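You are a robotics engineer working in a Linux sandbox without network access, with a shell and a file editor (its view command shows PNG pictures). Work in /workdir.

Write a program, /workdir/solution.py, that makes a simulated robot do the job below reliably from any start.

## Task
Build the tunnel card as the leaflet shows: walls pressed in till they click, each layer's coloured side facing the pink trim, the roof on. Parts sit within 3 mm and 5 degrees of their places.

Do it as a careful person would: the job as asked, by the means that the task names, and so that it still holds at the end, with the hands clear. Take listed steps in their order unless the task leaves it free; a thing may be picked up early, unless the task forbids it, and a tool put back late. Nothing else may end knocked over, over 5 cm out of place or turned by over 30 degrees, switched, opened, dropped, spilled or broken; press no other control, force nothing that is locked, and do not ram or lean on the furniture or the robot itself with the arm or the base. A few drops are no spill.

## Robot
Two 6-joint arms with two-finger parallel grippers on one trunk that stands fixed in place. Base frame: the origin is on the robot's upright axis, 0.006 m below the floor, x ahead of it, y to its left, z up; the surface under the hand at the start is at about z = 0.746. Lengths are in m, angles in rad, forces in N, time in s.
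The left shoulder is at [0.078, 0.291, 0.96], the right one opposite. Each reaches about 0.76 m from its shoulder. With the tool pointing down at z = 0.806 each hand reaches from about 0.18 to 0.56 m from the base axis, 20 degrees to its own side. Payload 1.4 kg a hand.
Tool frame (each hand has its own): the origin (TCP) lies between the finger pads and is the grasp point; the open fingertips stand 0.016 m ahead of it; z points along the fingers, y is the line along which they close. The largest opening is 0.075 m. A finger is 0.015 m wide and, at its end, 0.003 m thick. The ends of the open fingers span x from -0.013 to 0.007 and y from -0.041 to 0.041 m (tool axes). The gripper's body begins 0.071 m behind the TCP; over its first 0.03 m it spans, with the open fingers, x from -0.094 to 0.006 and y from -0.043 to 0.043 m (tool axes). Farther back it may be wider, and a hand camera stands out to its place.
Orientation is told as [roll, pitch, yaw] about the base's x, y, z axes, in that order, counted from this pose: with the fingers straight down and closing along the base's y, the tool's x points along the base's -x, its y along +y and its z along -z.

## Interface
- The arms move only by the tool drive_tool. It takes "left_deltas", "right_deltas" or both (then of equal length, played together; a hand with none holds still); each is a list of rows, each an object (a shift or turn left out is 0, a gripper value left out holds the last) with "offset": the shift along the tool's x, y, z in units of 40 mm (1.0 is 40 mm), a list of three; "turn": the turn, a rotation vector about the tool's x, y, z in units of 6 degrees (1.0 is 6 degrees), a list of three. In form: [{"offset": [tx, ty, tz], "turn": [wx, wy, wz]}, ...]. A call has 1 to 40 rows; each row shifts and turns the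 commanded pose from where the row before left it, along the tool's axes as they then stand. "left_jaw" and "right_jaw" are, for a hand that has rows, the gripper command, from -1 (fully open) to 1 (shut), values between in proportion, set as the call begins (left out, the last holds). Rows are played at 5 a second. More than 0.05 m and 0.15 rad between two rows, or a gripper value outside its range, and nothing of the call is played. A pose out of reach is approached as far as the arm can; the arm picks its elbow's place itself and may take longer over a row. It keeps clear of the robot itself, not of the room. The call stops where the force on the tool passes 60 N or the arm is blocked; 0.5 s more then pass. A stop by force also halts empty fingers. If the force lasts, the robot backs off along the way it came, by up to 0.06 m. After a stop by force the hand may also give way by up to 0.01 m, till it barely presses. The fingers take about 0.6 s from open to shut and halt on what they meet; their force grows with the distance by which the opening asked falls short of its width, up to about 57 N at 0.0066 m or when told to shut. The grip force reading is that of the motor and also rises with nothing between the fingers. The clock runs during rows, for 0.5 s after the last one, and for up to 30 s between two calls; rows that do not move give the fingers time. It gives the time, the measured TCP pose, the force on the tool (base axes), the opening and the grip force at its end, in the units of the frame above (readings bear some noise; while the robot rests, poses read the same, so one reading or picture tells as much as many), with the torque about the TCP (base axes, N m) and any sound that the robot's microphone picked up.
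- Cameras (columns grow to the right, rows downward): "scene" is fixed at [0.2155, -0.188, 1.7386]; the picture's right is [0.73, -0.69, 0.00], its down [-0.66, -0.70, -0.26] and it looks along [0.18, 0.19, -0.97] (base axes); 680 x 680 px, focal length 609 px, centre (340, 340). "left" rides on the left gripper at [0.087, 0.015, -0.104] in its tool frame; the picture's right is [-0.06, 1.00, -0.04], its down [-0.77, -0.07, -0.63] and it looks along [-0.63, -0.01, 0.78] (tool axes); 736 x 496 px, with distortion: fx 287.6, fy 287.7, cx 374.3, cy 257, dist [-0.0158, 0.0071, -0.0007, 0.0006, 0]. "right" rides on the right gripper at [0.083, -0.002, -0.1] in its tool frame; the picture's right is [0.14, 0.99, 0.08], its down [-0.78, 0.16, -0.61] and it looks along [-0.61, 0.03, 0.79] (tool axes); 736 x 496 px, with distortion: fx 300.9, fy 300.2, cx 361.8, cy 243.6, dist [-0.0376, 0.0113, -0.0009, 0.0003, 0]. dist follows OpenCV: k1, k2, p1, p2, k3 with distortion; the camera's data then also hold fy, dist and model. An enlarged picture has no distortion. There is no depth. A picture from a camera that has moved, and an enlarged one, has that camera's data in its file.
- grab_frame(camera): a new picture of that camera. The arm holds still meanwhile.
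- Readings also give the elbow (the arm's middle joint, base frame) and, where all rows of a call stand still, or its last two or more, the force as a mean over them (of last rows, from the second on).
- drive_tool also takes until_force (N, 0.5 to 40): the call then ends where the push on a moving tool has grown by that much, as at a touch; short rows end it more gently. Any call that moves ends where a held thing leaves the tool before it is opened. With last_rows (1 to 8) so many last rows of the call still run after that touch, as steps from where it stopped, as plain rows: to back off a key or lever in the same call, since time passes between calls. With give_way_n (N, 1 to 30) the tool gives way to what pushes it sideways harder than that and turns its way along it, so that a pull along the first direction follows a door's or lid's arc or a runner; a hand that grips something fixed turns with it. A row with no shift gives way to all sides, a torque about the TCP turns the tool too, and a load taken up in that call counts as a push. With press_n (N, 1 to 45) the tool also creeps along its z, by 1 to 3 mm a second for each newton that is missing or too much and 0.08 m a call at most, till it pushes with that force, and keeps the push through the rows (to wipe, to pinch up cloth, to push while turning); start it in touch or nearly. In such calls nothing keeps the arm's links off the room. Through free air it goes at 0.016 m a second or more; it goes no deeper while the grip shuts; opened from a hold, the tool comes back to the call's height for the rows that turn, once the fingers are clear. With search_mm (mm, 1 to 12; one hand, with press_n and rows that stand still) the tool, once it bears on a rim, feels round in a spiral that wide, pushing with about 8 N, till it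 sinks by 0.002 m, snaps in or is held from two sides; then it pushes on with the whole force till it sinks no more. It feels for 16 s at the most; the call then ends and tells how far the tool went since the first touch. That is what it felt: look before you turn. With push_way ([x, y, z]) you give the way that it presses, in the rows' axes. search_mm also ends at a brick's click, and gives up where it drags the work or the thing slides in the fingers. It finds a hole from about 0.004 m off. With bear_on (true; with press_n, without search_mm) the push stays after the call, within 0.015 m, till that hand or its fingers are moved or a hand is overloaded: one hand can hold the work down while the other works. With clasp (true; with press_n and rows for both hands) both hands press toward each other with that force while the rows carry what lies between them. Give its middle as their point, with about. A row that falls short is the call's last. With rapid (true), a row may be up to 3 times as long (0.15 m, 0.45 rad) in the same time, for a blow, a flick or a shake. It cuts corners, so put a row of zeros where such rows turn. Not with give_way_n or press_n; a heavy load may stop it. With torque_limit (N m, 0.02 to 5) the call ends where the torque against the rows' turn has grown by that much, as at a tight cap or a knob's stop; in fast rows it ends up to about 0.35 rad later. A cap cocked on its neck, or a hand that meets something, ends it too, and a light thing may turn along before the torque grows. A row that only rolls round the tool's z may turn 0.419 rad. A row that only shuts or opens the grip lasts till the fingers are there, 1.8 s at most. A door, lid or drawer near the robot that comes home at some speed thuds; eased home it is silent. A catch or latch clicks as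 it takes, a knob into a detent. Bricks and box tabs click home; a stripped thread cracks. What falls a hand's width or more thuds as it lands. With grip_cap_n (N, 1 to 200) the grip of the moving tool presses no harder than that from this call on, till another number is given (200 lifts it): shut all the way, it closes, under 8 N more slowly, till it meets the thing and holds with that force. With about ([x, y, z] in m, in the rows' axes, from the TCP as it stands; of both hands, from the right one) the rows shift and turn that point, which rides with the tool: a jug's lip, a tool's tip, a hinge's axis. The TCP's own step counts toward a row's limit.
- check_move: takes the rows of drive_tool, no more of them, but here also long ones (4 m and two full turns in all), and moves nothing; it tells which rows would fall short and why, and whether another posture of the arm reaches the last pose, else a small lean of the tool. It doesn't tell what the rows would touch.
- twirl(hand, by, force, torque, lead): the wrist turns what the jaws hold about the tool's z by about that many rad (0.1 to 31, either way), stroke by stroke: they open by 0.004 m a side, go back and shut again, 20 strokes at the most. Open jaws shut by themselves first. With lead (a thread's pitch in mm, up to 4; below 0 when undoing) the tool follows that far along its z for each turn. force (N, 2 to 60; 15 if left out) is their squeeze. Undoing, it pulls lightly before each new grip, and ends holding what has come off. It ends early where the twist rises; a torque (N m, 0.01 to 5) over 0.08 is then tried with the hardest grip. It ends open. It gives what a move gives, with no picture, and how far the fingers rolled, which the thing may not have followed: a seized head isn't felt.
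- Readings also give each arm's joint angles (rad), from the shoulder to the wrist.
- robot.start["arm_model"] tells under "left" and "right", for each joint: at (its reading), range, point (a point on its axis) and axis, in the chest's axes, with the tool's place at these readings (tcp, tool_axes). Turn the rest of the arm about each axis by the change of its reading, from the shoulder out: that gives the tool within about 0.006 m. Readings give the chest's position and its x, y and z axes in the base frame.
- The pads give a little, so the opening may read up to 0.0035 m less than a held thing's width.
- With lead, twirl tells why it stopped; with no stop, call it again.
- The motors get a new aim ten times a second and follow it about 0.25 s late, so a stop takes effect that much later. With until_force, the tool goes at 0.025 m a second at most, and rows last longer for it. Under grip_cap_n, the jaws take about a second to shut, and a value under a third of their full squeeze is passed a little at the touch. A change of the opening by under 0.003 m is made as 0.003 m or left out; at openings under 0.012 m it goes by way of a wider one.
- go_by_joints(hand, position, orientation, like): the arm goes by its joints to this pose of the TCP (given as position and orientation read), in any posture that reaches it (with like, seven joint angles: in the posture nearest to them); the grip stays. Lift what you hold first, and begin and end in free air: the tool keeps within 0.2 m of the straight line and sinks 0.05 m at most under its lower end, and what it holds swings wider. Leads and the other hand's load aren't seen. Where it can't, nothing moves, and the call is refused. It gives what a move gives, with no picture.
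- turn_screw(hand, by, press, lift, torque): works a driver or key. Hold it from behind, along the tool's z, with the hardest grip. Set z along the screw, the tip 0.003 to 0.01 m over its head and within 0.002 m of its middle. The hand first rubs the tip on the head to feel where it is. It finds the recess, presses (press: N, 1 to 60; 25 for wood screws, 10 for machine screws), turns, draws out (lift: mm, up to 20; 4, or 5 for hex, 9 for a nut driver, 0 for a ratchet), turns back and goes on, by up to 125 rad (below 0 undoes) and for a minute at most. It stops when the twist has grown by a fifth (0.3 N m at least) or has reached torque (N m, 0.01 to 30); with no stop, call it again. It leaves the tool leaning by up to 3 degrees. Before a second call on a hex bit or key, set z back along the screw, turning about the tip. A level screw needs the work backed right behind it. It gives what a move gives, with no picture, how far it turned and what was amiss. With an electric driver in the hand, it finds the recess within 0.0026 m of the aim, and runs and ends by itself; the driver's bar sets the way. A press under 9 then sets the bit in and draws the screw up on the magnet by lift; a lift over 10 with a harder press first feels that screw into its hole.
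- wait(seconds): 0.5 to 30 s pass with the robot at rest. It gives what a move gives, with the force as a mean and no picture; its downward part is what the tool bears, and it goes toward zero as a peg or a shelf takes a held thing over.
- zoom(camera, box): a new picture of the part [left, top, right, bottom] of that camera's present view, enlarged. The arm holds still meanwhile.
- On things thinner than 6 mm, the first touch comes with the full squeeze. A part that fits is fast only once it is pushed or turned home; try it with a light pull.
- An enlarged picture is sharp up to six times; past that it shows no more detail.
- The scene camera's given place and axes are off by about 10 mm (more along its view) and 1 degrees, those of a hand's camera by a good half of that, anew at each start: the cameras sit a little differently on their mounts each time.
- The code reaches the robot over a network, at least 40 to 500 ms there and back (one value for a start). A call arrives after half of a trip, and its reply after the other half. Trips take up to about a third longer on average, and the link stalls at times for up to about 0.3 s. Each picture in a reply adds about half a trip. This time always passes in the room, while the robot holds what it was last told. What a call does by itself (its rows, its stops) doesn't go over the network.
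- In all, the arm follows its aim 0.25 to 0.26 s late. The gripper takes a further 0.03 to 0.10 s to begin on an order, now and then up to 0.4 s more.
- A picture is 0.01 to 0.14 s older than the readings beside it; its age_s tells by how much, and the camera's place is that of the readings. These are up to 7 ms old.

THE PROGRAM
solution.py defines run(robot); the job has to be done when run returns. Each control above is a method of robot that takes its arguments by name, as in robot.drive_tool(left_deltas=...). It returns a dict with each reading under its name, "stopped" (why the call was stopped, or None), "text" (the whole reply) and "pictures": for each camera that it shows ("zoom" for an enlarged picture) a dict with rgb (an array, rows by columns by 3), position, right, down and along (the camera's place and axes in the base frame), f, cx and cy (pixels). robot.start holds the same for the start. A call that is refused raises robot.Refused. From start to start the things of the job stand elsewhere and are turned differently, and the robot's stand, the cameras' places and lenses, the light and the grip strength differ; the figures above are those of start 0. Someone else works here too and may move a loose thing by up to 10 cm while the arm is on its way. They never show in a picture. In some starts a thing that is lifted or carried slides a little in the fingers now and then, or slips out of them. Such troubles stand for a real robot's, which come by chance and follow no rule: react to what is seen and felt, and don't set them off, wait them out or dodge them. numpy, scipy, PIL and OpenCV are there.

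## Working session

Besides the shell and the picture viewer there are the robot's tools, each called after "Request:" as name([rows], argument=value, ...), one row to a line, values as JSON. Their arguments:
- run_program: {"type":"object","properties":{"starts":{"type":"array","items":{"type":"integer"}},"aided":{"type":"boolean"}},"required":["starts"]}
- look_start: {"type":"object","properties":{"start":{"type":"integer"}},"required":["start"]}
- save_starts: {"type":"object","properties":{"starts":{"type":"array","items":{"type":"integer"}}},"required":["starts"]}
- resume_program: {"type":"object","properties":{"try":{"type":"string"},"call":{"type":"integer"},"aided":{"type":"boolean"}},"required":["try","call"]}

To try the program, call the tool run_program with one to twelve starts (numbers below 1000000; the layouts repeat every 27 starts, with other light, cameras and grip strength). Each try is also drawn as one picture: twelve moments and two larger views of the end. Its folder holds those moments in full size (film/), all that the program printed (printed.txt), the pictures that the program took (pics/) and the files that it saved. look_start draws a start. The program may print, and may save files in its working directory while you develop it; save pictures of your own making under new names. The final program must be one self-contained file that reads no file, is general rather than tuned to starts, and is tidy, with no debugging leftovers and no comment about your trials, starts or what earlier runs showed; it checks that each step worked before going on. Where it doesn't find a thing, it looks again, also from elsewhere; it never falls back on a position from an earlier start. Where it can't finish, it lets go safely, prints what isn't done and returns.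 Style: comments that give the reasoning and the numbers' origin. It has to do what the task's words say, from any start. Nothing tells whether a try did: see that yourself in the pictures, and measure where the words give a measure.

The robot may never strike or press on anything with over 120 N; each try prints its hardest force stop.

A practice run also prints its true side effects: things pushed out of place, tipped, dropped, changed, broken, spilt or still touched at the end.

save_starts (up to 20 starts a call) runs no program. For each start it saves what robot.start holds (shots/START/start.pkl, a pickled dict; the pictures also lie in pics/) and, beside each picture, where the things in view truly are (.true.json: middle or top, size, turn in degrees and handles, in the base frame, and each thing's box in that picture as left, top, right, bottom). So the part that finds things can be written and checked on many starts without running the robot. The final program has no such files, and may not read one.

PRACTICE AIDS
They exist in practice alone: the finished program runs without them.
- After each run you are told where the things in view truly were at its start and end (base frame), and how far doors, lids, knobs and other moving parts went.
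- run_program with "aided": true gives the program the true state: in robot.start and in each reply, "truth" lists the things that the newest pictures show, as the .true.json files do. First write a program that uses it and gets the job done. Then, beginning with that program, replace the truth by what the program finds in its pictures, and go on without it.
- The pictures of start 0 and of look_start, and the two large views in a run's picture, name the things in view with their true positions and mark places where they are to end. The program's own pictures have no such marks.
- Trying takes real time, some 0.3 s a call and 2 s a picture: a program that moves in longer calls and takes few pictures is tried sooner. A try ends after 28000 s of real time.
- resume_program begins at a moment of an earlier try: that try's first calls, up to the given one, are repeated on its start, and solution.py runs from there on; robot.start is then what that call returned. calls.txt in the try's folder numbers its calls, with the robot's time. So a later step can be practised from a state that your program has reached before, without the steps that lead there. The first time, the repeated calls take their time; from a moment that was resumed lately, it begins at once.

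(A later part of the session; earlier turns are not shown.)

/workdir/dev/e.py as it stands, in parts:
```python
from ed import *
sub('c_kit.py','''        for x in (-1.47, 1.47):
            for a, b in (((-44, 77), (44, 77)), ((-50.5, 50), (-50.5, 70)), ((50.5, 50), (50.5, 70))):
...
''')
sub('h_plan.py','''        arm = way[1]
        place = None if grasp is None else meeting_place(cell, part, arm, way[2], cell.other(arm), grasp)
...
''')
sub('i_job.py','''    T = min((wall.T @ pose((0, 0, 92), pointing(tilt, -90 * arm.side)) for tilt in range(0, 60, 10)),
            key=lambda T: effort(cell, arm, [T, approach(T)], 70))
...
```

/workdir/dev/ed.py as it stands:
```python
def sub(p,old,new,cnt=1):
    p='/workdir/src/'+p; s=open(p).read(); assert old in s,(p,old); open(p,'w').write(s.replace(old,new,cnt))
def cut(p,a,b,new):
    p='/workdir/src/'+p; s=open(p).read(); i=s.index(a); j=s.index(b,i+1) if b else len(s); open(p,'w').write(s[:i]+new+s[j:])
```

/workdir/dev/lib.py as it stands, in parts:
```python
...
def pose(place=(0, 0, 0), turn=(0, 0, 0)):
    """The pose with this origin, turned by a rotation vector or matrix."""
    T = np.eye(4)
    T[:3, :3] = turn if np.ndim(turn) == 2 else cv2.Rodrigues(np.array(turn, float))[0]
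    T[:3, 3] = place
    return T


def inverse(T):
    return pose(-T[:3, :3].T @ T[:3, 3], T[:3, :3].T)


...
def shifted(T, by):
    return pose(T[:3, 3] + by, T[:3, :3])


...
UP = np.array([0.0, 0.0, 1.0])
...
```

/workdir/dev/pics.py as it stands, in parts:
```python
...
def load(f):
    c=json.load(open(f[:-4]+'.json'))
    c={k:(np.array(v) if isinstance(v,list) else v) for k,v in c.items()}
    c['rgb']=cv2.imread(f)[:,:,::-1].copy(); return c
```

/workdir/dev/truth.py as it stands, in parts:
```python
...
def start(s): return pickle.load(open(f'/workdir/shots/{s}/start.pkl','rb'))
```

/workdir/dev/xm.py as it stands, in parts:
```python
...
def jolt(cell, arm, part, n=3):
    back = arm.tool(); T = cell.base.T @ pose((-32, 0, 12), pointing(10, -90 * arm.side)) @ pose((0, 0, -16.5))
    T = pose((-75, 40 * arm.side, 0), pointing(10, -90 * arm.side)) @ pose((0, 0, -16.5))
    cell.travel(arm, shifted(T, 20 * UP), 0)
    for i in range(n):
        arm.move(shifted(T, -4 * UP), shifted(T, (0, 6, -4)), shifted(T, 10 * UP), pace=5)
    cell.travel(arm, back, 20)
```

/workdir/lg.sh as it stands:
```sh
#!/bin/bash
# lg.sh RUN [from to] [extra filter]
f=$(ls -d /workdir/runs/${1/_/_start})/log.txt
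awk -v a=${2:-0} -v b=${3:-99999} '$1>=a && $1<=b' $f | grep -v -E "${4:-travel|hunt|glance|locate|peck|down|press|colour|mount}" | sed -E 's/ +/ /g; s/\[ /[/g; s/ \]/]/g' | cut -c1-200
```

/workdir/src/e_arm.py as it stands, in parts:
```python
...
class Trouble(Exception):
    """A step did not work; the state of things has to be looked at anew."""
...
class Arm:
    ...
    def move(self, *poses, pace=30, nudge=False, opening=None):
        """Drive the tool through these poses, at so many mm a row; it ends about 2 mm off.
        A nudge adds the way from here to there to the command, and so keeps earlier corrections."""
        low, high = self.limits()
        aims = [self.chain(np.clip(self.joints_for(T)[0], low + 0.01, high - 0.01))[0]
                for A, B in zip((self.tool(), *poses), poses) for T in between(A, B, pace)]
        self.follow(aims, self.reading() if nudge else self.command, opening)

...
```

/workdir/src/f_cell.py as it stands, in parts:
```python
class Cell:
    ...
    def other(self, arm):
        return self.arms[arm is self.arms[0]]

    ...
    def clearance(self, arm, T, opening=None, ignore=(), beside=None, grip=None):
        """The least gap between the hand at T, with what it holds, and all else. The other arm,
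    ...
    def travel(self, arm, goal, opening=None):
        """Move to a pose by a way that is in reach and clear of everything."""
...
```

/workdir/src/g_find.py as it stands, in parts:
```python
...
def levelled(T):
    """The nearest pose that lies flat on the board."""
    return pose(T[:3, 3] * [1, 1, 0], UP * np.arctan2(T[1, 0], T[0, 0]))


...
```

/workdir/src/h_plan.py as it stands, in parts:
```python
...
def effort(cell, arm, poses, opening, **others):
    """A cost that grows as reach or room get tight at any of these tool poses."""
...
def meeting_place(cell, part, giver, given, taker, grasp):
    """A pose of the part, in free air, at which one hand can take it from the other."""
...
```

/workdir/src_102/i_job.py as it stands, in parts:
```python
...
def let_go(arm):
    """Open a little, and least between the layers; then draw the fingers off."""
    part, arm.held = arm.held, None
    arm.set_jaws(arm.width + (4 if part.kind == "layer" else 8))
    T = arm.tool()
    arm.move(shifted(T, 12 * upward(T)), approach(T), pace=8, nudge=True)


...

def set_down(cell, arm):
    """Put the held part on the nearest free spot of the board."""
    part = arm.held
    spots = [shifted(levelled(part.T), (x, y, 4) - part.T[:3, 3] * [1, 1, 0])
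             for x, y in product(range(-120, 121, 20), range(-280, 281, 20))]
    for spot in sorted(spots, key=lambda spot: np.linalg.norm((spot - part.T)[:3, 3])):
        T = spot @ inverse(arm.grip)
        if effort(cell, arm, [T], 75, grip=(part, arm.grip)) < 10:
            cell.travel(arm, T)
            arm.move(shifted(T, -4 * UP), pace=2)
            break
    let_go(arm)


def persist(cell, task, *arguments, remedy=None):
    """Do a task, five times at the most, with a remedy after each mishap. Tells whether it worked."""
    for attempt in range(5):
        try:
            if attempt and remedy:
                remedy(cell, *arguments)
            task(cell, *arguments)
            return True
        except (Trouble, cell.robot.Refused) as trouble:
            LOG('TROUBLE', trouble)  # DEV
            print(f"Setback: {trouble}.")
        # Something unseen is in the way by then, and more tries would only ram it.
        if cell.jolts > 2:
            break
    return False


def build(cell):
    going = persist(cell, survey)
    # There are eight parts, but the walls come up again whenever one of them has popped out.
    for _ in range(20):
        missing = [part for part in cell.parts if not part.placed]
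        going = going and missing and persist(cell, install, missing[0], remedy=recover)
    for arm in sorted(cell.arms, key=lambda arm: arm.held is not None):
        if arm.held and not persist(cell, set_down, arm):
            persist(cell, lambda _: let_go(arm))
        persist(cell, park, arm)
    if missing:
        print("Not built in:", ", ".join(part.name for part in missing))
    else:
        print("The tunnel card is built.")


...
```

```bash
cd /workdir && python3 - <<'EOF'
s=open('dev/e.py').read()
i=s.index("sub('h_plan.py','''        arm = way[1]")
j=s.index("sub('i_job.py'")
new='''sub('h_plan.py',"""        place = None if grasp is None else meeting_place(cell, part, arm, way[2], cell.other(arm), grasp)
""","""        place = grasp and meeting_place(cell, part, arm, way[2], cell.other(arm), grasp)
""")
sub('f_cell.py',"""            step = self.random.normal(size=6) * [1, 1, 1, .002, .002, .002] * min(len(results) / 3, 5)
""","""            step = self.random.normal(0, [1, 1, 1, .002, .002, .002]) * min(len(results) / 3, 5)
""")
'''
open('dev/e.py','w').write('from ed import *\n'+new+s[j:])
EOF
(cd dev && python3 e.py) && python3 build.py final && awk 'length>100' solution.py | wc -l; python3 dev/tr.py 103_23 0 99999 roof | tail -12 | cut -c1-150; ./lg.sh 103_23 1 100000 | grep -E "TROUBLE|DROP|plan roof"; diff <(cat src_102/*.py) <(cat src/*.py) | grep -c '^[<>]'
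```

```text
0
1266 drive roof [422, 23, 849] y91 t180 z[843, 855]
1270 drive roof [421, 25, 853] y91 t180 z[847, 859]
1271 drive roof [422, 24, 856] y91 t180 z[850, 862]
1275 drive roof [422, 24, 855] y91 t180 z[850, 861]
1276 drive roof [422, 24, 851] y91 t180 z[845, 856]
1277 drive roof [422, 24, 850] y91 t180 z[844, 856]
1279 drive roof [423, 24, 849] y91 t180 z[843, 855]
1282 drive roof [423, 25, 849] y91 t180 z[843, 855]
1283 drive roof [423, 26, 852] y91 t179 z[846, 859]
1285 drive roof [318, 35, 824] y91 t180 z[818, 830]
1286 drive roof [319, 35, 823] y91 t180 z[816, 829]
1288 drive roof [318, 36, 744] y91 t180 z[738, 750]
426 642s plan roof 6.745 right (0 0 13|t40 to90)
435 673s DROPPED roof 19 23 [21.7 -33.58 154.38 0.05 0.62 -0.67]
435 673s TROUBLE dropped on purpose
448 694s plan roof 18.384 right (-16 -62 18|t48 to-0)
485 769s plan roof 17.65 right (-13 -62 18|t40 to-0)
521 836s plan roof 18.099 left (-13 -62 18|t40 to-0)
711 1073s TROUBLE the roof did not go in
910 1319s TROUBLE the roof did not go in
1093 1532s TROUBLE the roof did not go in
1283 1754s TROUBLE the roof did not go in
71
```

```bash
cd /workdir && python3 - <<'EOF'
import pickle
f=open('runs/103_start23/calls.pkl','rb')
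while True:
    try: c=pickle.load(f)
    except EOFError: break
    if c[0]>=1283:
        r=c[3]; t=r.get('truth'); t=t['things'] if isinstance(t,dict) else t
        print(c[0],c[1],[round(v*1000) for v in r['left_position']],round(r['left_opening']*1000,1),[round(v*1000) for v in r['right_position']],r['stopped'],[[round(v*1000) for v in x['centre']] for x in (t or []) if 'roof' in x['name']])
EOF
cat runs/103_start23/printed.txt | tail; ./lg.sh 103_23 1280 100000 xxxx | tail
```

```text
1283 drive_tool [414, -31, 862] 23.2 [332, -173, 952] None [[423, 26, 852]]
1284 drive_tool [414, -31, 862] 23.2 [278, -294, 987] None [[423, 26, 852]]
1285 drive_tool [310, -21, 834] 23.2 [278, -294, 987] None [[318, 35, 824]]
1286 drive_tool [310, -21, 832] 23.2 [278, -295, 987] None [[319, 35, 823]]
1287 drive_tool [310, -21, 832] 23.2 [278, -295, 987] None [[319, 35, 823]]
1288 drive_tool [310, -21, 832] 33.1 [278, -294, 987] None [[318, 36, 744]]
1289 drive_tool [291, -21, 881] 33.1 [278, -295, 987] None [[318, 36, 744]]
1290 drive_tool [245, 288, 1060] 33.1 [278, -294, 987] None [[318, 36, 744]]
Setback: dropped on purpose.
Setback: the roof did not go in.
Setback: the roof did not go in.
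Setback: the roof did not go in.
Setback: the roof did not go in.
Not built in: roof
1280 1750s peck -3.4 [1.16 0.25 -0.53 0.09 -0.06 -0.07] [-3.4, 4.1, 2.6]
1281 1752s peck -5.0 [0.91 -0.05 -1.2 0.09 -0.29 -0.06] [-1.0, -0.8, 7.0]
1283 1754s TROUBLE the roof did not go in
1283 1754s travel right 24 0 [-115.76 -348.06 262.95]
1284 1757s travel left 24 2 [-71.42 -63.3 22.09]
1285 1760s TEXT ["left hand out of reach, approached as far as the arm can: row 12 (row 12: the arm would meet the robot's body; short by 0.016 m and 0.0 rad)"] None
1289 1776s travel left 24 0 [-154.89 274.85 264.18]
1290 1779s TEXT ['left hand out of reach, approached as far as the arm can: row 14 (row 14: joint 4 at its end (1 is at the shoulder); short by 0.017 m and 0.035 rad)'] None
```

```bash
cd /workdir && cat > dev/e.py <<'EOF'
from ed import *
cut('i_job.py','def set_down(','def persist(','''def set_down(cell, arm):
    """Put the held part on a free spot of the board, if possible on the arm's own side: near the
    trunk the robot cuts moves short. If that leaves the part in the air, the next spot is tried."""
    part = arm.held
    spots = np.array(list(product(range(-120, 121, 20), range(-280, 281, 20), [4])))
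    for spot in sorted(spots, key=lambda spot: np.linalg.norm(spot - (-40, 200 * arm.side, 0))):
        T = pose(spot, levelled(part.T)[:3, :3]) @ inverse(arm.grip)
        if effort(cell, arm, [T], 75, grip=(part, arm.grip)) < 10:
            cell.travel(arm, T)
            arm.move(shifted(T, -4 * UP), pace=2)
            if part.T[2, 3] < 8:
                break
    let_go(arm)


''')
EOF
(cd dev && python3 e.py) && cat dev/xdrop.py && cat > dev/xgive.py <<'EOF'
_thread = thread
def thread(cell, arm):
    n = int(abs(cell.robot.start["left_position"][0]) * 1e4) % 3
    if arm.held.name == ("left wall", "right wall", "orange layer")[n]:
        cell.jolts = 9
        raise Trouble("given up on purpose")
    return _thread(cell, arm)
EOF
python3 build.py dev dev/xgive.py
```

```text
# practice only: let a wall fall somewhere along its carry, to exercise the recovery
_follow = Arm.follow
def follow(self, aims, start, opening=None):
    import inspect
    rng = DEV.setdefault('rng', np.random.default_rng(int(self.cell.robot.start['pictures']['scene']['rgb'].sum()) + SEED))
    victim = DEV.setdefault('victim', rng.choice(VICTIMS))
    if self.held and self.held.name == victim and not DEV.get('dropped') and any(f.function == 'travel' for f in inspect.stack()):
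        DEV['dropped'] = True
        n = int(rng.integers(1, len(aims) + 1)) if rng.random() < 0.75 else len(aims)
        _follow(self, aims[:n], start)
        self.set_jaws(self.held.grasp.width + 8)
        LOG('DROPPED', victim, n, len(aims), SIX(self.held.T))
        raise Trouble('dropped on purpose')
    _follow(self, aims, start, opening)
Arm.follow = follow
SEED, VICTIMS = 0, ['left wall', 'right wall']
_install = install
def install(cell, part):
    if part.kind != 'wall' and 'roof' not in VICTIMS: raise ValueError('walls done')
    _install(cell, part)
def run(robot):
    cell = DEV['cell'] = Cell(Spy(robot))
    try: build(cell)
    except Exception as e: LOG(traceback.format_exc()); print(repr(e))
```

Request:
run_program(starts=[1,2,3,4,5,6], aided=true)

```text
start 1: the program ran to its end; ended at 195 s after 118 calls; force stops 0; side effects: none; picture: runs/104_start1/film.png
truly, at the start (base frame, m): orange sky layer middle [0.352, -0.17, 0.783], turned -92.0 degrees; purple hill layer middle [0.526, 0.189, 0.776], turned -92.0 degrees; teal tree layer middle [0.358, 0.195, 0.778], turned -92.0 degrees; pink tulip layer middle [0.432, -0.173, 0.782], turned -92.0 degrees; cream window layer middle [0.438, 0.192, 0.784], turned -92.0 degrees; tunnel card roof middle [0.505, -0.21, 0.754], turned 113.0 degrees; white grooved wall middle [0.454, 0.286, 0.791], turned 77.0 degrees; white grooved wall middle [0.384, -0.291, 0.791], turned 88.0 degrees; tunnel card base middle [0.435, 0.01, 0.746], turned -92.0 degrees; blue project board middle [0.433, 0.01, 0.745], turned -92.0 degrees
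truly, at the end (base frame, m): orange sky layer middle [0.368, -0.182, 0.783], turned -92.0 degrees; purple hill layer middle [0.526, 0.189, 0.776], turned -92.0 degrees; teal tree layer middle [0.358, 0.195, 0.778], turned -92.0 degrees; pink tulip layer middle [0.432, -0.173, 0.782], turned -92.0 degrees; cream window layer middle [0.438, 0.192, 0.784], turned -92.0 degrees; tunnel card roof middle [0.505, -0.21, 0.754], turned 113.0 degrees; white grooved wall middle [0.445, 0.07, 0.794], turned 88.0 degrees; white grooved wall middle [0.441, -0.051, 0.794], turned 88.0 degrees; tunnel card base middle [0.435, 0.01, 0.746], turned -92.0 degrees; blue project board middle [0.433, 0.01, 0.745], turned -92.0 degrees
Setback: given up on purpose.
Not built in: orange layer, purple layer, teal layer, pink layer, cream layer, roof

start 2: the program ran to its end; ended at 181 s after 84 calls; force stops 0; side effects: none; picture: runs/104_start2/film.png
truly, at the start (base frame, m): orange sky layer middle [0.35, -0.221, 0.799], turned -93.0 degrees; purple hill layer middle [0.534, 0.14, 0.791], turned -93.0 degrees; teal tree layer middle [0.363, 0.15, 0.794], turned -93.0 degrees; pink tulip layer middle [0.431, -0.225, 0.797], turned -93.0 degrees; cream window layer middle [0.448, 0.145, 0.799], turned -93.0 degrees; tunnel card roof middle [0.517, -0.259, 0.769], turned -93.0 degrees; white grooved wall middle [0.472, 0.265, 0.806], turned 87.0 degrees; white grooved wall middle [0.381, -0.345, 0.806], turned 87.0 degrees; tunnel card base middle [0.438, -0.04, 0.761], turned -93.0 degrees; blue project board middle [0.436, -0.04, 0.76], turned -93.0 degrees
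truly, at the end (base frame, m): orange sky layer middle [0.35, -0.221, 0.799], turned -93.0 degrees; purple hill layer middle [0.534, 0.14, 0.791], turned -93.0 degrees; teal tree layer middle [0.363, 0.15, 0.794], turned -93.0 degrees; pink tulip layer middle [0.431, -0.225, 0.797], turned -93.0 degrees; cream window layer middle [0.448, 0.145, 0.799], turned -93.0 degrees; tunnel card roof middle [0.517, -0.259, 0.769], turned -93.0 degrees; white grooved wall middle [0.449, 0.021, 0.81], turned 87.0 degrees; white grooved wall middle [0.506, -0.106, 0.787], turned 87.0 degrees; tunnel card base middle [0.438, -0.04, 0.761], turned -93.0 degrees; blue project board middle [0.436, -0.04, 0.76], turned -93.0 degrees
Setback: given up on purpose.
Setback: no free way for the right arm.
Not built in: right wall, orange layer, purple layer, teal layer, pink layer, cream layer, roof

start 3: the program ran to its end; ended at 158 s after 80 calls; force stops 0; side effects: none; picture: runs/104_start3/film.png
truly, at the start (base frame, m): orange sky layer middle [0.39, -0.247, 0.794], turned -84.0 degrees; purple hill layer middle [0.52, 0.144, 0.786], turned -84.0 degrees; teal tree layer middle [0.348, 0.127, 0.789], turned -84.0 degrees; pink tulip layer middle [0.474, -0.238, 0.792], turned -84.0 degrees; cream window layer middle [0.432, 0.135, 0.794], turned -84.0 degrees; tunnel card roof middle [0.566, -0.259, 0.763], turned -84.0 degrees; white grooved wall middle [0.422, 0.285, 0.801], turned 90.0 degrees; white grooved wall middle [0.442, -0.366, 0.801], turned 96.0 degrees; tunnel card base middle [0.453, -0.052, 0.755], turned -84.0 degrees; blue project board middle [0.451, -0.052, 0.754], turned -84.0 degrees
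truly, at the end (base frame, m): orange sky layer middle [0.39, -0.247, 0.794], turned -84.0 degrees; purple hill layer middle [0.52, 0.144, 0.786], turned -84.0 degrees; teal tree layer middle [0.348, 0.127, 0.789], turned -84.0 degrees; pink tulip layer middle [0.474, -0.238, 0.792], turned -84.0 degrees; cream window layer middle [0.432, 0.135, 0.794], turned -84.0 degrees; tunnel card roof middle [0.566, -0.259, 0.763], turned -84.0 degrees; white grooved wall middle [0.453, 0.012, 0.805], turned 96.0 degrees; white grooved wall middle [0.466, -0.112, 0.806], turned 96.0 degrees; tunnel card base middle [0.452, -0.051, 0.755], turned -84.0 degrees; blue project board middle [0.451, -0.052, 0.754], turned -84.0 degrees
Setback: given up on purpose.
Setback: no free way for the right arm.
Not built in: right wall, orange layer, purple layer, teal layer, pink layer, cream layer, roof

start 4: the program ran to its end; ended at 153 s after 79 calls; force stops 0; side effects: none; picture: runs/104_start4/film.png
truly, at the start (base frame, m): orange sky layer middle [0.315, -0.2, 0.787], turned -97.0 degrees; purple hill layer middle [0.511, 0.133, 0.78], turned -97.0 degrees; teal tree layer middle [0.35, 0.151, 0.783], turned -97.0 degrees; pink tulip layer middle [0.393, -0.209, 0.786], turned -97.0 degrees; cream window layer middle [0.429, 0.142, 0.788], turned -97.0 degrees; tunnel card roof middle [0.473, -0.246, 0.759], turned -97.0 degrees; white grooved wall middle [0.46, 0.255, 0.794], turned 83.0 degrees; white grooved wall middle [0.338, -0.32, 0.794], turned 83.0 degrees; tunnel card base middle [0.41, -0.033, 0.751], turned -97.0 degrees; blue project board middle [0.408, -0.033, 0.75], turned -97.0 degrees; tunnel card leaflet middle [0.702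, -0.009, 0.871], turned -95.0 degrees
truly, at the end (base frame, m): orange sky layer middle [0.314, -0.2, 0.787], turned -97.0 degrees; purple hill layer middle [0.511, 0.133, 0.78], turned -97.0 degrees; teal tree layer middle [0.35, 0.151, 0.783], turned -97.0 degrees; pink tulip layer middle [0.393, -0.209, 0.786], turned -97.0 degrees; cream window layer middle [0.428, 0.142, 0.788], turned -97.0 degrees; tunnel card roof middle [0.473, -0.246, 0.759], turned -97.0 degrees; white grooved wall middle [0.425, 0.023, 0.798], turned 84.0 degrees; white grooved wall middle [0.35, -0.213, 0.794], turned 84.0 degrees; tunnel card base middle [0.412, -0.035, 0.751], turned -96.0 degrees; blue project board middle [0.408, -0.033, 0.75], turned -97.0 degrees
Setback: given up on purpose.
Not built in: right wall, orange layer, purple layer, teal layer, pink layer, cream layer, roof

start 5: the program ran to its end; ended at 149 s after 76 calls; force stops 0; side effects: none; picture: runs/104_start5/film.png
truly, at the start (base frame, m): orange sky layer middle [0.366, -0.279, 0.793], turned -87.0 degrees; purple hill layer middle [0.51, 0.106, 0.785], turned -87.0 degrees; teal tree layer middle [0.337, 0.096, 0.788], turned -87.0 degrees; pink tulip layer middle [0.448, -0.274, 0.792], turned -87.0 degrees; cream window layer middle [0.422, 0.101, 0.794], turned -87.0 degrees; tunnel card roof middle [0.533, -0.324, 0.762], turned 100.0 degrees; white grooved wall middle [0.434, 0.225, 0.8], turned 93.0 degrees; white grooved wall middle [0.41, -0.4, 0.8], turned 93.0 degrees; tunnel card base middle [0.434, -0.087, 0.754], turned -87.0 degrees; blue project board middle [0.432, -0.087, 0.753], turned -87.0 degrees; beech feed block middle [0.324, 0.685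, 0.767], turned -52.0 degrees; black hand wheel middle [0.463, 0.679, 0.784], turned -86.0 degrees; tunnel card leaflet middle [0.705, -0.071, 0.873], turned -90.0 degrees; black bearing clamp middle [0.323, 0.769, 0.749], turned -83.0 degrees; silver bearing block middle [0.32, 0.819, 0.76], turned -86.0 degrees
truly, at the end (base frame, m): orange sky layer middle [0.366, -0.279, 0.793], turned -87.0 degrees; purple hill layer middle [0.51, 0.106, 0.785], turned -87.0 degrees; teal tree layer middle [0.337, 0.096, 0.788], turned -87.0 degrees; pink tulip layer middle [0.448, -0.274, 0.792], turned -87.0 degrees; cream window layer middle [0.422, 0.101, 0.794], turned -87.0 degrees; tunnel card roof middle [0.533, -0.324, 0.762], turned 100.0 degrees; white grooved wall middle [0.438, -0.023, 0.804], turned 94.0 degrees; white grooved wall middle [0.446, -0.148, 0.806], turned 94.0 degrees; tunnel card base middle [0.434, -0.086, 0.754], turned -86.0 degrees; blue project board middle [0.432, -0.087, 0.753], turned -87.0 degrees
Setback: given up on purpose.
Setback: no free way for the right arm.
Not built in: right wall, orange layer, purple layer, teal layer, pink layer, cream layer, roof

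start 6: the program ran to its end; ended at 171 s after 100 calls; force stops 0; side effects: none; picture: runs/104_start6/film.png
truly, at the start (base frame, m): orange sky layer middle [0.358, -0.216, 0.796], turned -94.0 degrees; purple hill layer middle [0.549, 0.144, 0.788], turned -94.0 degrees; teal tree layer middle [0.379, 0.155, 0.791], turned -94.0 degrees; pink tulip layer middle [0.443, -0.221, 0.794], turned -94.0 degrees; cream window layer middle [0.46, 0.149, 0.796], turned -94.0 degrees; tunnel card roof middle [0.529, -0.256, 0.765], turned -94.0 degrees; white grooved wall middle [0.489, 0.27, 0.803], turned 86.0 degrees; white grooved wall middle [0.391, -0.34, 0.803], turned 86.0 degrees; tunnel card base middle [0.452, -0.036, 0.758], turned -94.0 degrees; blue project board middle [0.45, -0.036, 0.757], turned -94.0 degrees; tunnel card leaflet middle [0.715, -0.091, 0.877], turned -95.0 degrees
truly, at the end (base frame, m): orange sky layer middle [0.358, -0.216, 0.796], turned -94.0 degrees; purple hill layer middle [0.549, 0.144, 0.788], turned -94.0 degrees; teal tree layer middle [0.379, 0.155, 0.791], turned -94.0 degrees; pink tulip layer middle [0.443, -0.221, 0.794], turned -94.0 degrees; cream window layer middle [0.46, 0.149, 0.796], turned -94.0 degrees; tunnel card roof middle [0.529, -0.256, 0.765], turned -94.0 degrees; white grooved wall middle [0.463, 0.026, 0.807], turned 86.0 degrees; white grooved wall middle [0.399, -0.232, 0.803], turned 86.0 degrees; tunnel card base middle [0.452, -0.035, 0.758], turned -94.0 degrees; blue project board middle [0.45, -0.036, 0.757], turned -94.0 degrees
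Setback: given up on purpose.
Not built in: right wall, orange layer, purple layer, teal layer, pink layer, cream layer, roof
```

```bash
cd /workdir && cat > dev/e.py <<'EOF'
from ed import *
cut('i_job.py','def set_down(','def persist(','''def set_down(cell, arm):
    """Put the held part on a free spot of the board, if possible on the arm's own side: near the
    trunk the robot cuts moves short. If that leaves the part in the air, the next spot is tried."""
    part, wish = arm.held, cell.random.normal((-40, 200 * arm.side, 0), 30)
    spots = np.array(list(product(range(-120, 121, 20), range(-300, 301, 20), [14])))
    for spot in sorted(spots, key=lambda spot: np.linalg.norm(spot - wish)):
        above = pose(spot, levelled(part.T)[:3, :3]) @ inverse(arm.grip)
        down = shifted(above, -spot[2] * UP)
        if effort(cell, arm, [above, down], 75, ignore=[part]) < 6 \\
                and cell.clearance(arm, above, grip=(part, arm.grip)) > 12:
            cell.travel(arm, above)
            arm.move(down, pace=3)
            if part.T[2, 3] < 8:
                break
    let_go(arm)


''')
EOF
(cd dev && python3 e.py) && cat > dev/xgive.py <<'EOF'
_thread = thread
def thread(cell, arm):
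    n = int(abs(cell.robot.start["left_position"][1]) * 1e4) % 4
    if arm.held.name == ("left wall", "right wall", "orange layer", "purple layer")[n]:
        cell.jolts = 9
        raise Trouble("given up on purpose")
    return _thread(cell, arm)
EOF
python3 build.py dev dev/xgive.py
```

```text
(no output)
```

Request:
run_program(starts=[2,3,5,7,8,9], aided=true)

```text
start 2: the program ran to its end; ended at 110 s after 44 calls; force stops 0; side effects: none; picture: runs/105_start2/film.png
truly, at the start (base frame, m): orange sky layer middle [0.35, -0.221, 0.799], turned -93.0 degrees; purple hill layer middle [0.534, 0.14, 0.791], turned -93.0 degrees; teal tree layer middle [0.363, 0.15, 0.794], turned -93.0 degrees; pink tulip layer middle [0.431, -0.225, 0.797], turned -93.0 degrees; cream window layer middle [0.448, 0.145, 0.799], turned -93.0 degrees; tunnel card roof middle [0.517, -0.259, 0.769], turned -93.0 degrees; white grooved wall middle [0.472, 0.265, 0.806], turned 87.0 degrees; white grooved wall middle [0.381, -0.345, 0.806], turned 87.0 degrees; tunnel card base middle [0.438, -0.04, 0.761], turned -93.0 degrees; blue project board middle [0.436, -0.04, 0.76], turned -93.0 degrees
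truly, at the end (base frame, m): orange sky layer middle [0.35, -0.221, 0.799], turned -93.0 degrees; purple hill layer middle [0.534, 0.14, 0.791], turned -93.0 degrees; teal tree layer middle [0.363, 0.15, 0.794], turned -93.0 degrees; pink tulip layer middle [0.431, -0.225, 0.797], turned -93.0 degrees; cream window layer middle [0.448, 0.145, 0.799], turned -93.0 degrees; tunnel card roof middle [0.517, -0.259, 0.769], turned -93.0 degrees; white grooved wall middle [0.362, -0.006, 0.768], turned 177.0 degrees; white grooved wall middle [0.381, -0.345, 0.806], turned 87.0 degrees; tunnel card base middle [0.438, -0.04, 0.761], turned -93.0 degrees; blue project board middle [0.436, -0.04, 0.76], turned -93.0 degrees
Setback: given up on purpose.
Setback: no free way for the left arm.
Not built in: left wall, right wall, orange layer, purple layer, teal layer, pink layer, cream layer, roof

start 3: the program ran to its end; ended at 98 s after 43 calls; force stops 0; side effects: none; picture: runs/105_start3/film.png
truly, at the start (base frame, m): orange sky layer middle [0.39, -0.247, 0.794], turned -84.0 degrees; purple hill layer middle [0.52, 0.144, 0.786], turned -84.0 degrees; teal tree layer middle [0.348, 0.127, 0.789], turned -84.0 degrees; pink tulip layer middle [0.474, -0.238, 0.792], turned -84.0 degrees; cream window layer middle [0.432, 0.135, 0.794], turned -84.0 degrees; tunnel card roof middle [0.566, -0.259, 0.763], turned -84.0 degrees; white grooved wall middle [0.422, 0.285, 0.801], turned 90.0 degrees; white grooved wall middle [0.442, -0.366, 0.801], turned 96.0 degrees; tunnel card base middle [0.453, -0.052, 0.755], turned -84.0 degrees; blue project board middle [0.451, -0.052, 0.754], turned -84.0 degrees
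truly, at the end (base frame, m): orange sky layer middle [0.39, -0.247, 0.794], turned -84.0 degrees; purple hill layer middle [0.52, 0.144, 0.786], turned -84.0 degrees; teal tree layer middle [0.348, 0.127, 0.789], turned -84.0 degrees; pink tulip layer middle [0.474, -0.238, 0.792], turned -84.0 degrees; cream window layer middle [0.432, 0.135, 0.794], turned -84.0 degrees; tunnel card roof middle [0.566, -0.259, 0.763], turned -84.0 degrees; white grooved wall middle [0.391, 0.141, 0.801], turned 96.0 degrees; white grooved wall middle [0.442, -0.366, 0.801], turned 96.0 degrees; tunnel card base middle [0.453, -0.052, 0.755], turned -84.0 degrees; blue project board middle [0.451, -0.052, 0.754], turned -84.0 degrees
Setback: given up on purpose.
Not built in: left wall, right wall, orange layer, purple layer, teal layer, pink layer, cream layer, roof

start 5: the program ran to its end; ended at 101 s after 43 calls; force stops 0; side effects: none; picture: runs/105_start5/film.png
truly, at the start (base frame, m): orange sky layer middle [0.366, -0.279, 0.793], turned -87.0 degrees; purple hill layer middle [0.51, 0.106, 0.785], turned -87.0 degrees; teal tree layer middle [0.337, 0.096, 0.788], turned -87.0 degrees; pink tulip layer middle [0.448, -0.274, 0.792], turned -87.0 degrees; cream window layer middle [0.422, 0.101, 0.794], turned -87.0 degrees; tunnel card roof middle [0.533, -0.324, 0.762], turned 100.0 degrees; white grooved wall middle [0.434, 0.225, 0.8], turned 93.0 degrees; white grooved wall middle [0.41, -0.4, 0.8], turned 93.0 degrees; tunnel card base middle [0.434, -0.087, 0.754], turned -87.0 degrees; blue project board middle [0.432, -0.087, 0.753], turned -87.0 degrees; beech feed block middle [0.324, 0.685, 0.767], turned -52.0 degrees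; black hand wheel middle [0.463, 0.679, 0.784], turned -86.0 degrees; tunnel card leaflet middle [0.705, -0.071, 0.873], turned -90.0 degrees; black bearing clamp middle [0.323, 0.769, 0.749], turned -83.0 degrees; silver bearing block middle [0.32, 0.819, 0.76], turned -86.0 degrees
truly, at the end (base frame, m): orange sky layer middle [0.366, -0.279, 0.793], turned -87.0 degrees; purple hill layer middle [0.51, 0.106, 0.785], turned -87.0 degrees; teal tree layer middle [0.337, 0.096, 0.788], turned -87.0 degrees; pink tulip layer middle [0.448, -0.274, 0.792], turned -87.0 degrees; cream window layer middle [0.422, 0.101, 0.794], turned -87.0 degrees; tunnel card roof middle [0.533, -0.324, 0.762], turned 100.0 degrees; white grooved wall middle [0.383, 0.09, 0.8], turned 94.0 degrees; white grooved wall middle [0.41, -0.4, 0.8], turned 93.0 degrees; tunnel card base middle [0.434, -0.087, 0.754], turned -87.0 degrees; blue project board middle [0.432, -0.087, 0.753], turned -87.0 degrees
Setback: given up on purpose.
Not built in: left wall, right wall, orange layer, purple layer, teal layer, pink layer, cream layer, roof

start 7: the program ran to its end; ended at 103 s after 42 calls; force stops 0; side effects: none; picture: runs/105_start7/film.png
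truly, at the start (base frame, m): orange sky layer middle [0.37, -0.33, 0.791], turned -93.0 degrees; purple hill layer middle [0.549, 0.024, 0.784], turned -93.0 degrees; teal tree layer middle [0.383, 0.031, 0.786], turned -93.0 degrees; pink tulip layer middle [0.452, -0.334, 0.79], turned -93.0 degrees; cream window layer middle [0.463, 0.027, 0.792], turned -93.0 degrees; tunnel card roof middle [0.536, -0.366, 0.762], turned -93.0 degrees; white grooved wall middle [0.502, 0.145, 0.798], turned 88.0 degrees; white grooved wall middle [0.392, -0.427, 0.798], turned 88.0 degrees; tunnel card base middle [0.457, -0.153, 0.754], turned -93.0 degrees; blue project board middle [0.456, -0.153, 0.753], turned -93.0 degrees; beech feed block middle [0.437, 0.585, 0.768], turned -133.0 degrees; black hand wheel middle [0.565, 0.603, 0.785], turned -92.0 degrees; black bearing clamp middle [0.435, 0.71, 0.749], turned -89.0 degrees; silver bearing block middle [0.437, 0.76, 0.761], turned -92.0 degrees; tunnel card leaflet middle [0.733, -0.152, 0.873], turned -95.0 degrees
truly, at the end (base frame, m): orange sky layer middle [0.37, -0.33, 0.791], turned -93.0 degrees; purple hill layer middle [0.549, 0.024, 0.784], turned -93.0 degrees; teal tree layer middle [0.383, 0.031, 0.786], turned -93.0 degrees; pink tulip layer middle [0.452, -0.334, 0.79], turned -93.0 degrees; cream window layer middle [0.462, 0.027, 0.792], turned -93.0 degrees; tunnel card roof middle [0.536, -0.366, 0.762], turned -93.0 degrees; white grooved wall middle [0.43, 0.114, 0.798], turned 87.0 degrees; white grooved wall middle [0.392, -0.427, 0.798], turned 88.0 degrees; tunnel card base middle [0.457, -0.153, 0.754], turned -93.0 degrees; blue project board middle [0.456, -0.153, 0.753],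 turned -93.0 degrees; beech feed block middle [0.437, 0.585, 0.768], turned -133.0 degrees
Setback: given up on purpose.
Not built in: left wall, right wall, orange layer, purple layer, teal layer, pink layer, cream layer, roof

start 8: the program ran to its end; ended at 230 s after 139 calls; force stops 0; side effects: none; picture: runs/105_start8/film.png
truly, at the start (base frame, m): orange sky layer middle [0.405, -0.31, 0.797], turned -92.0 degrees; purple hill layer middle [0.592, 0.062, 0.79], turned -92.0 degrees; teal tree layer middle [0.417, 0.07, 0.792], turned -92.0 degrees; pink tulip layer middle [0.49, -0.314, 0.796], turned -92.0 degrees; cream window layer middle [0.502, 0.066, 0.798], turned -93.0 degrees; tunnel card roof middle [0.589, -0.345, 0.766], turned -129.0 degrees; white grooved wall middle [0.527, 0.19, 0.805], turned 88.0 degrees; white grooved wall middle [0.44, -0.437, 0.805], turned 88.0 degrees; tunnel card base middle [0.496, -0.124, 0.758], turned -92.0 degrees; blue project board middle [0.494, -0.124, 0.757], turned -92.0 degrees
truly, at the end (base frame, m): orange sky layer middle [0.548, -0.223, 0.787], turned -109.0 degrees; purple hill layer middle [0.592, 0.062, 0.79], turned -93.0 degrees; teal tree layer middle [0.417, 0.07, 0.792], turned -92.0 degrees; pink tulip layer middle [0.49, -0.314, 0.796], turned -92.0 degrees; cream window layer middle [0.502, 0.066, 0.798], turned -93.0 degrees; tunnel card roof middle [0.589, -0.345, 0.766], turned -129.0 degrees; white grooved wall middle [0.506, -0.06, 0.809], turned 87.0 degrees; white grooved wall middle [0.5, -0.186, 0.809], turned 87.0 degrees; tunnel card base middle [0.495, -0.123, 0.758], turned -92.0 degrees; blue project board middle [0.494, -0.124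, 0.757], turned -92.0 degrees; beech feed block middle [0.493, 0.598, 0.771], turned -116.0 degrees
Setback: given up on purpose.
Not built in: orange layer, purple layer, teal layer, pink layer, cream layer, roof

start 9: the program ran to its end; ended at 350 s after 193 calls; force stops 0; side effects: none; picture: runs/105_start9/film.png
truly, at the start (base frame, m): orange sky layer middle [0.439, -0.174, 0.798], turned -85.0 degrees; purple hill layer middle [0.571, 0.207, 0.791], turned -85.0 degrees; teal tree layer middle [0.402, 0.192, 0.793], turned -85.0 degrees; pink tulip layer middle [0.522, -0.166, 0.797], turned -85.0 degrees; cream window layer middle [0.482, 0.199, 0.799], turned -85.0 degrees; tunnel card roof middle [0.607, -0.199, 0.768], turned -119.0 degrees; white grooved wall middle [0.477, 0.295, 0.805], turned 93.0 degrees; white grooved wall middle [0.49, -0.29, 0.805], turned 95.0 degrees; tunnel card base middle [0.503, 0.017, 0.76], turned -85.0 degrees; blue project board middle [0.501, 0.016, 0.759], turned -85.0 degrees
truly, at the end (base frame, m): orange sky layer middle [0.53, 0.016, 0.809], turned -86.0 degrees; purple hill layer middle [0.544, 0.196, 0.791], turned -86.0 degrees; teal tree layer middle [0.402, 0.192, 0.793], turned -85.0 degrees; pink tulip layer middle [0.522, -0.166, 0.797], turned -85.0 degrees; cream window layer middle [0.482, 0.199, 0.799], turned -85.0 degrees; tunnel card roof middle [0.607, -0.199, 0.768], turned -119.0 degrees; white grooved wall middle [0.507, 0.076, 0.809], turned 94.0 degrees; white grooved wall middle [0.515, -0.046, 0.809], turned 94.0 degrees; tunnel card base middle [0.503, 0.014, 0.76], turned -86.0 degrees; blue project board middle [0.501, 0.016, 0.759], turned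 -85.0 degrees
Setback: given up on purpose.
Not built in: purple layer, teal layer, pink layer, cream layer, roof
```

```bash
cd /workdir && cat > dev/e.py <<'EOF'
from ed import *
sub('i_job.py','''    for arm in sorted(cell.arms, key=lambda arm: arm.held is not None):
''','''    # Clearing the hands may be tried more than once too, unless that brings one more jolt.
    cell.jolts = 2
    for arm in sorted(cell.arms, key=lambda arm: arm.held is not None):
''')
EOF
(cd dev && python3 e.py) && cp -r src src_106 && python3 build.py final && cp solution.py final_106.py && awk 'length>100' solution.py | wc -l; grep -n -i -E "DEV|LOG\(|SNAP|truth|open\(|trial|start [0-9]|run [0-9]" solution.py; python3 - <<'EOF'
import ast,builtins,re
s=open('/workdir/solution.py').read(); t=ast.parse(s)
defs=[n.name for n in ast.walk(t) if isinstance(n,(ast.FunctionDef,ast.ClassDef))]
consts=[x.id for n in t.body if isinstance(n,ast.Assign) for tt in n.targets for x in ast.walk(tt) if isinstance(x,ast.Name)]
for d in defs+consts:
    if len(re.findall(r'\b'+d+r'\b',s))<2: print('unused',d)
stores={x.id for x in ast.walk(t) if isinstance(x,ast.Name) and isinstance(x.ctx,ast.Store)}|{a.arg for a in ast.walk(t) if isinstance(a,ast.arg)}|set(defs)|set(dir(builtins))|{(a.asname or a.name) for a in ast.walk(t) if isinstance(a,ast.alias)}|{'trouble'}
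print({x.id for x in ast.walk(t) if isinstance(x,ast.Name)}-stores)
EOF
tail -28 solution.py
```

```text
0
851:        self.clicks += "snap" in heard or "click" in heard
set()
            print(f"Setback: {trouble}.")
        # Something unseen is in the way by then, and more tries would only ram it.
        if cell.jolts > 2:
            break
    return False


def build(cell):
    going = persist(cell, survey)
    # There are eight parts, but the walls come up again whenever one of them has popped out.
    for _ in range(20):
        missing = [part for part in cell.parts if not part.placed]
        going = going and missing and persist(cell, install, missing[0], remedy=recover)
    # Clearing the hands may be tried more than once too, unless that brings one more jolt.
    cell.jolts = 2
    for arm in sorted(cell.arms, key=lambda arm: arm.held is not None):
        if arm.held and not persist(cell, set_down, arm):
            persist(cell, lambda _: let_go(arm))
        persist(cell, park, arm)
    if missing:
        print("Not built in:", ", ".join(part.name for part in missing))
    else:
        print("The tunnel card is built.")


def run(robot):
    cell = Cell(robot)
    build(cell)
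```

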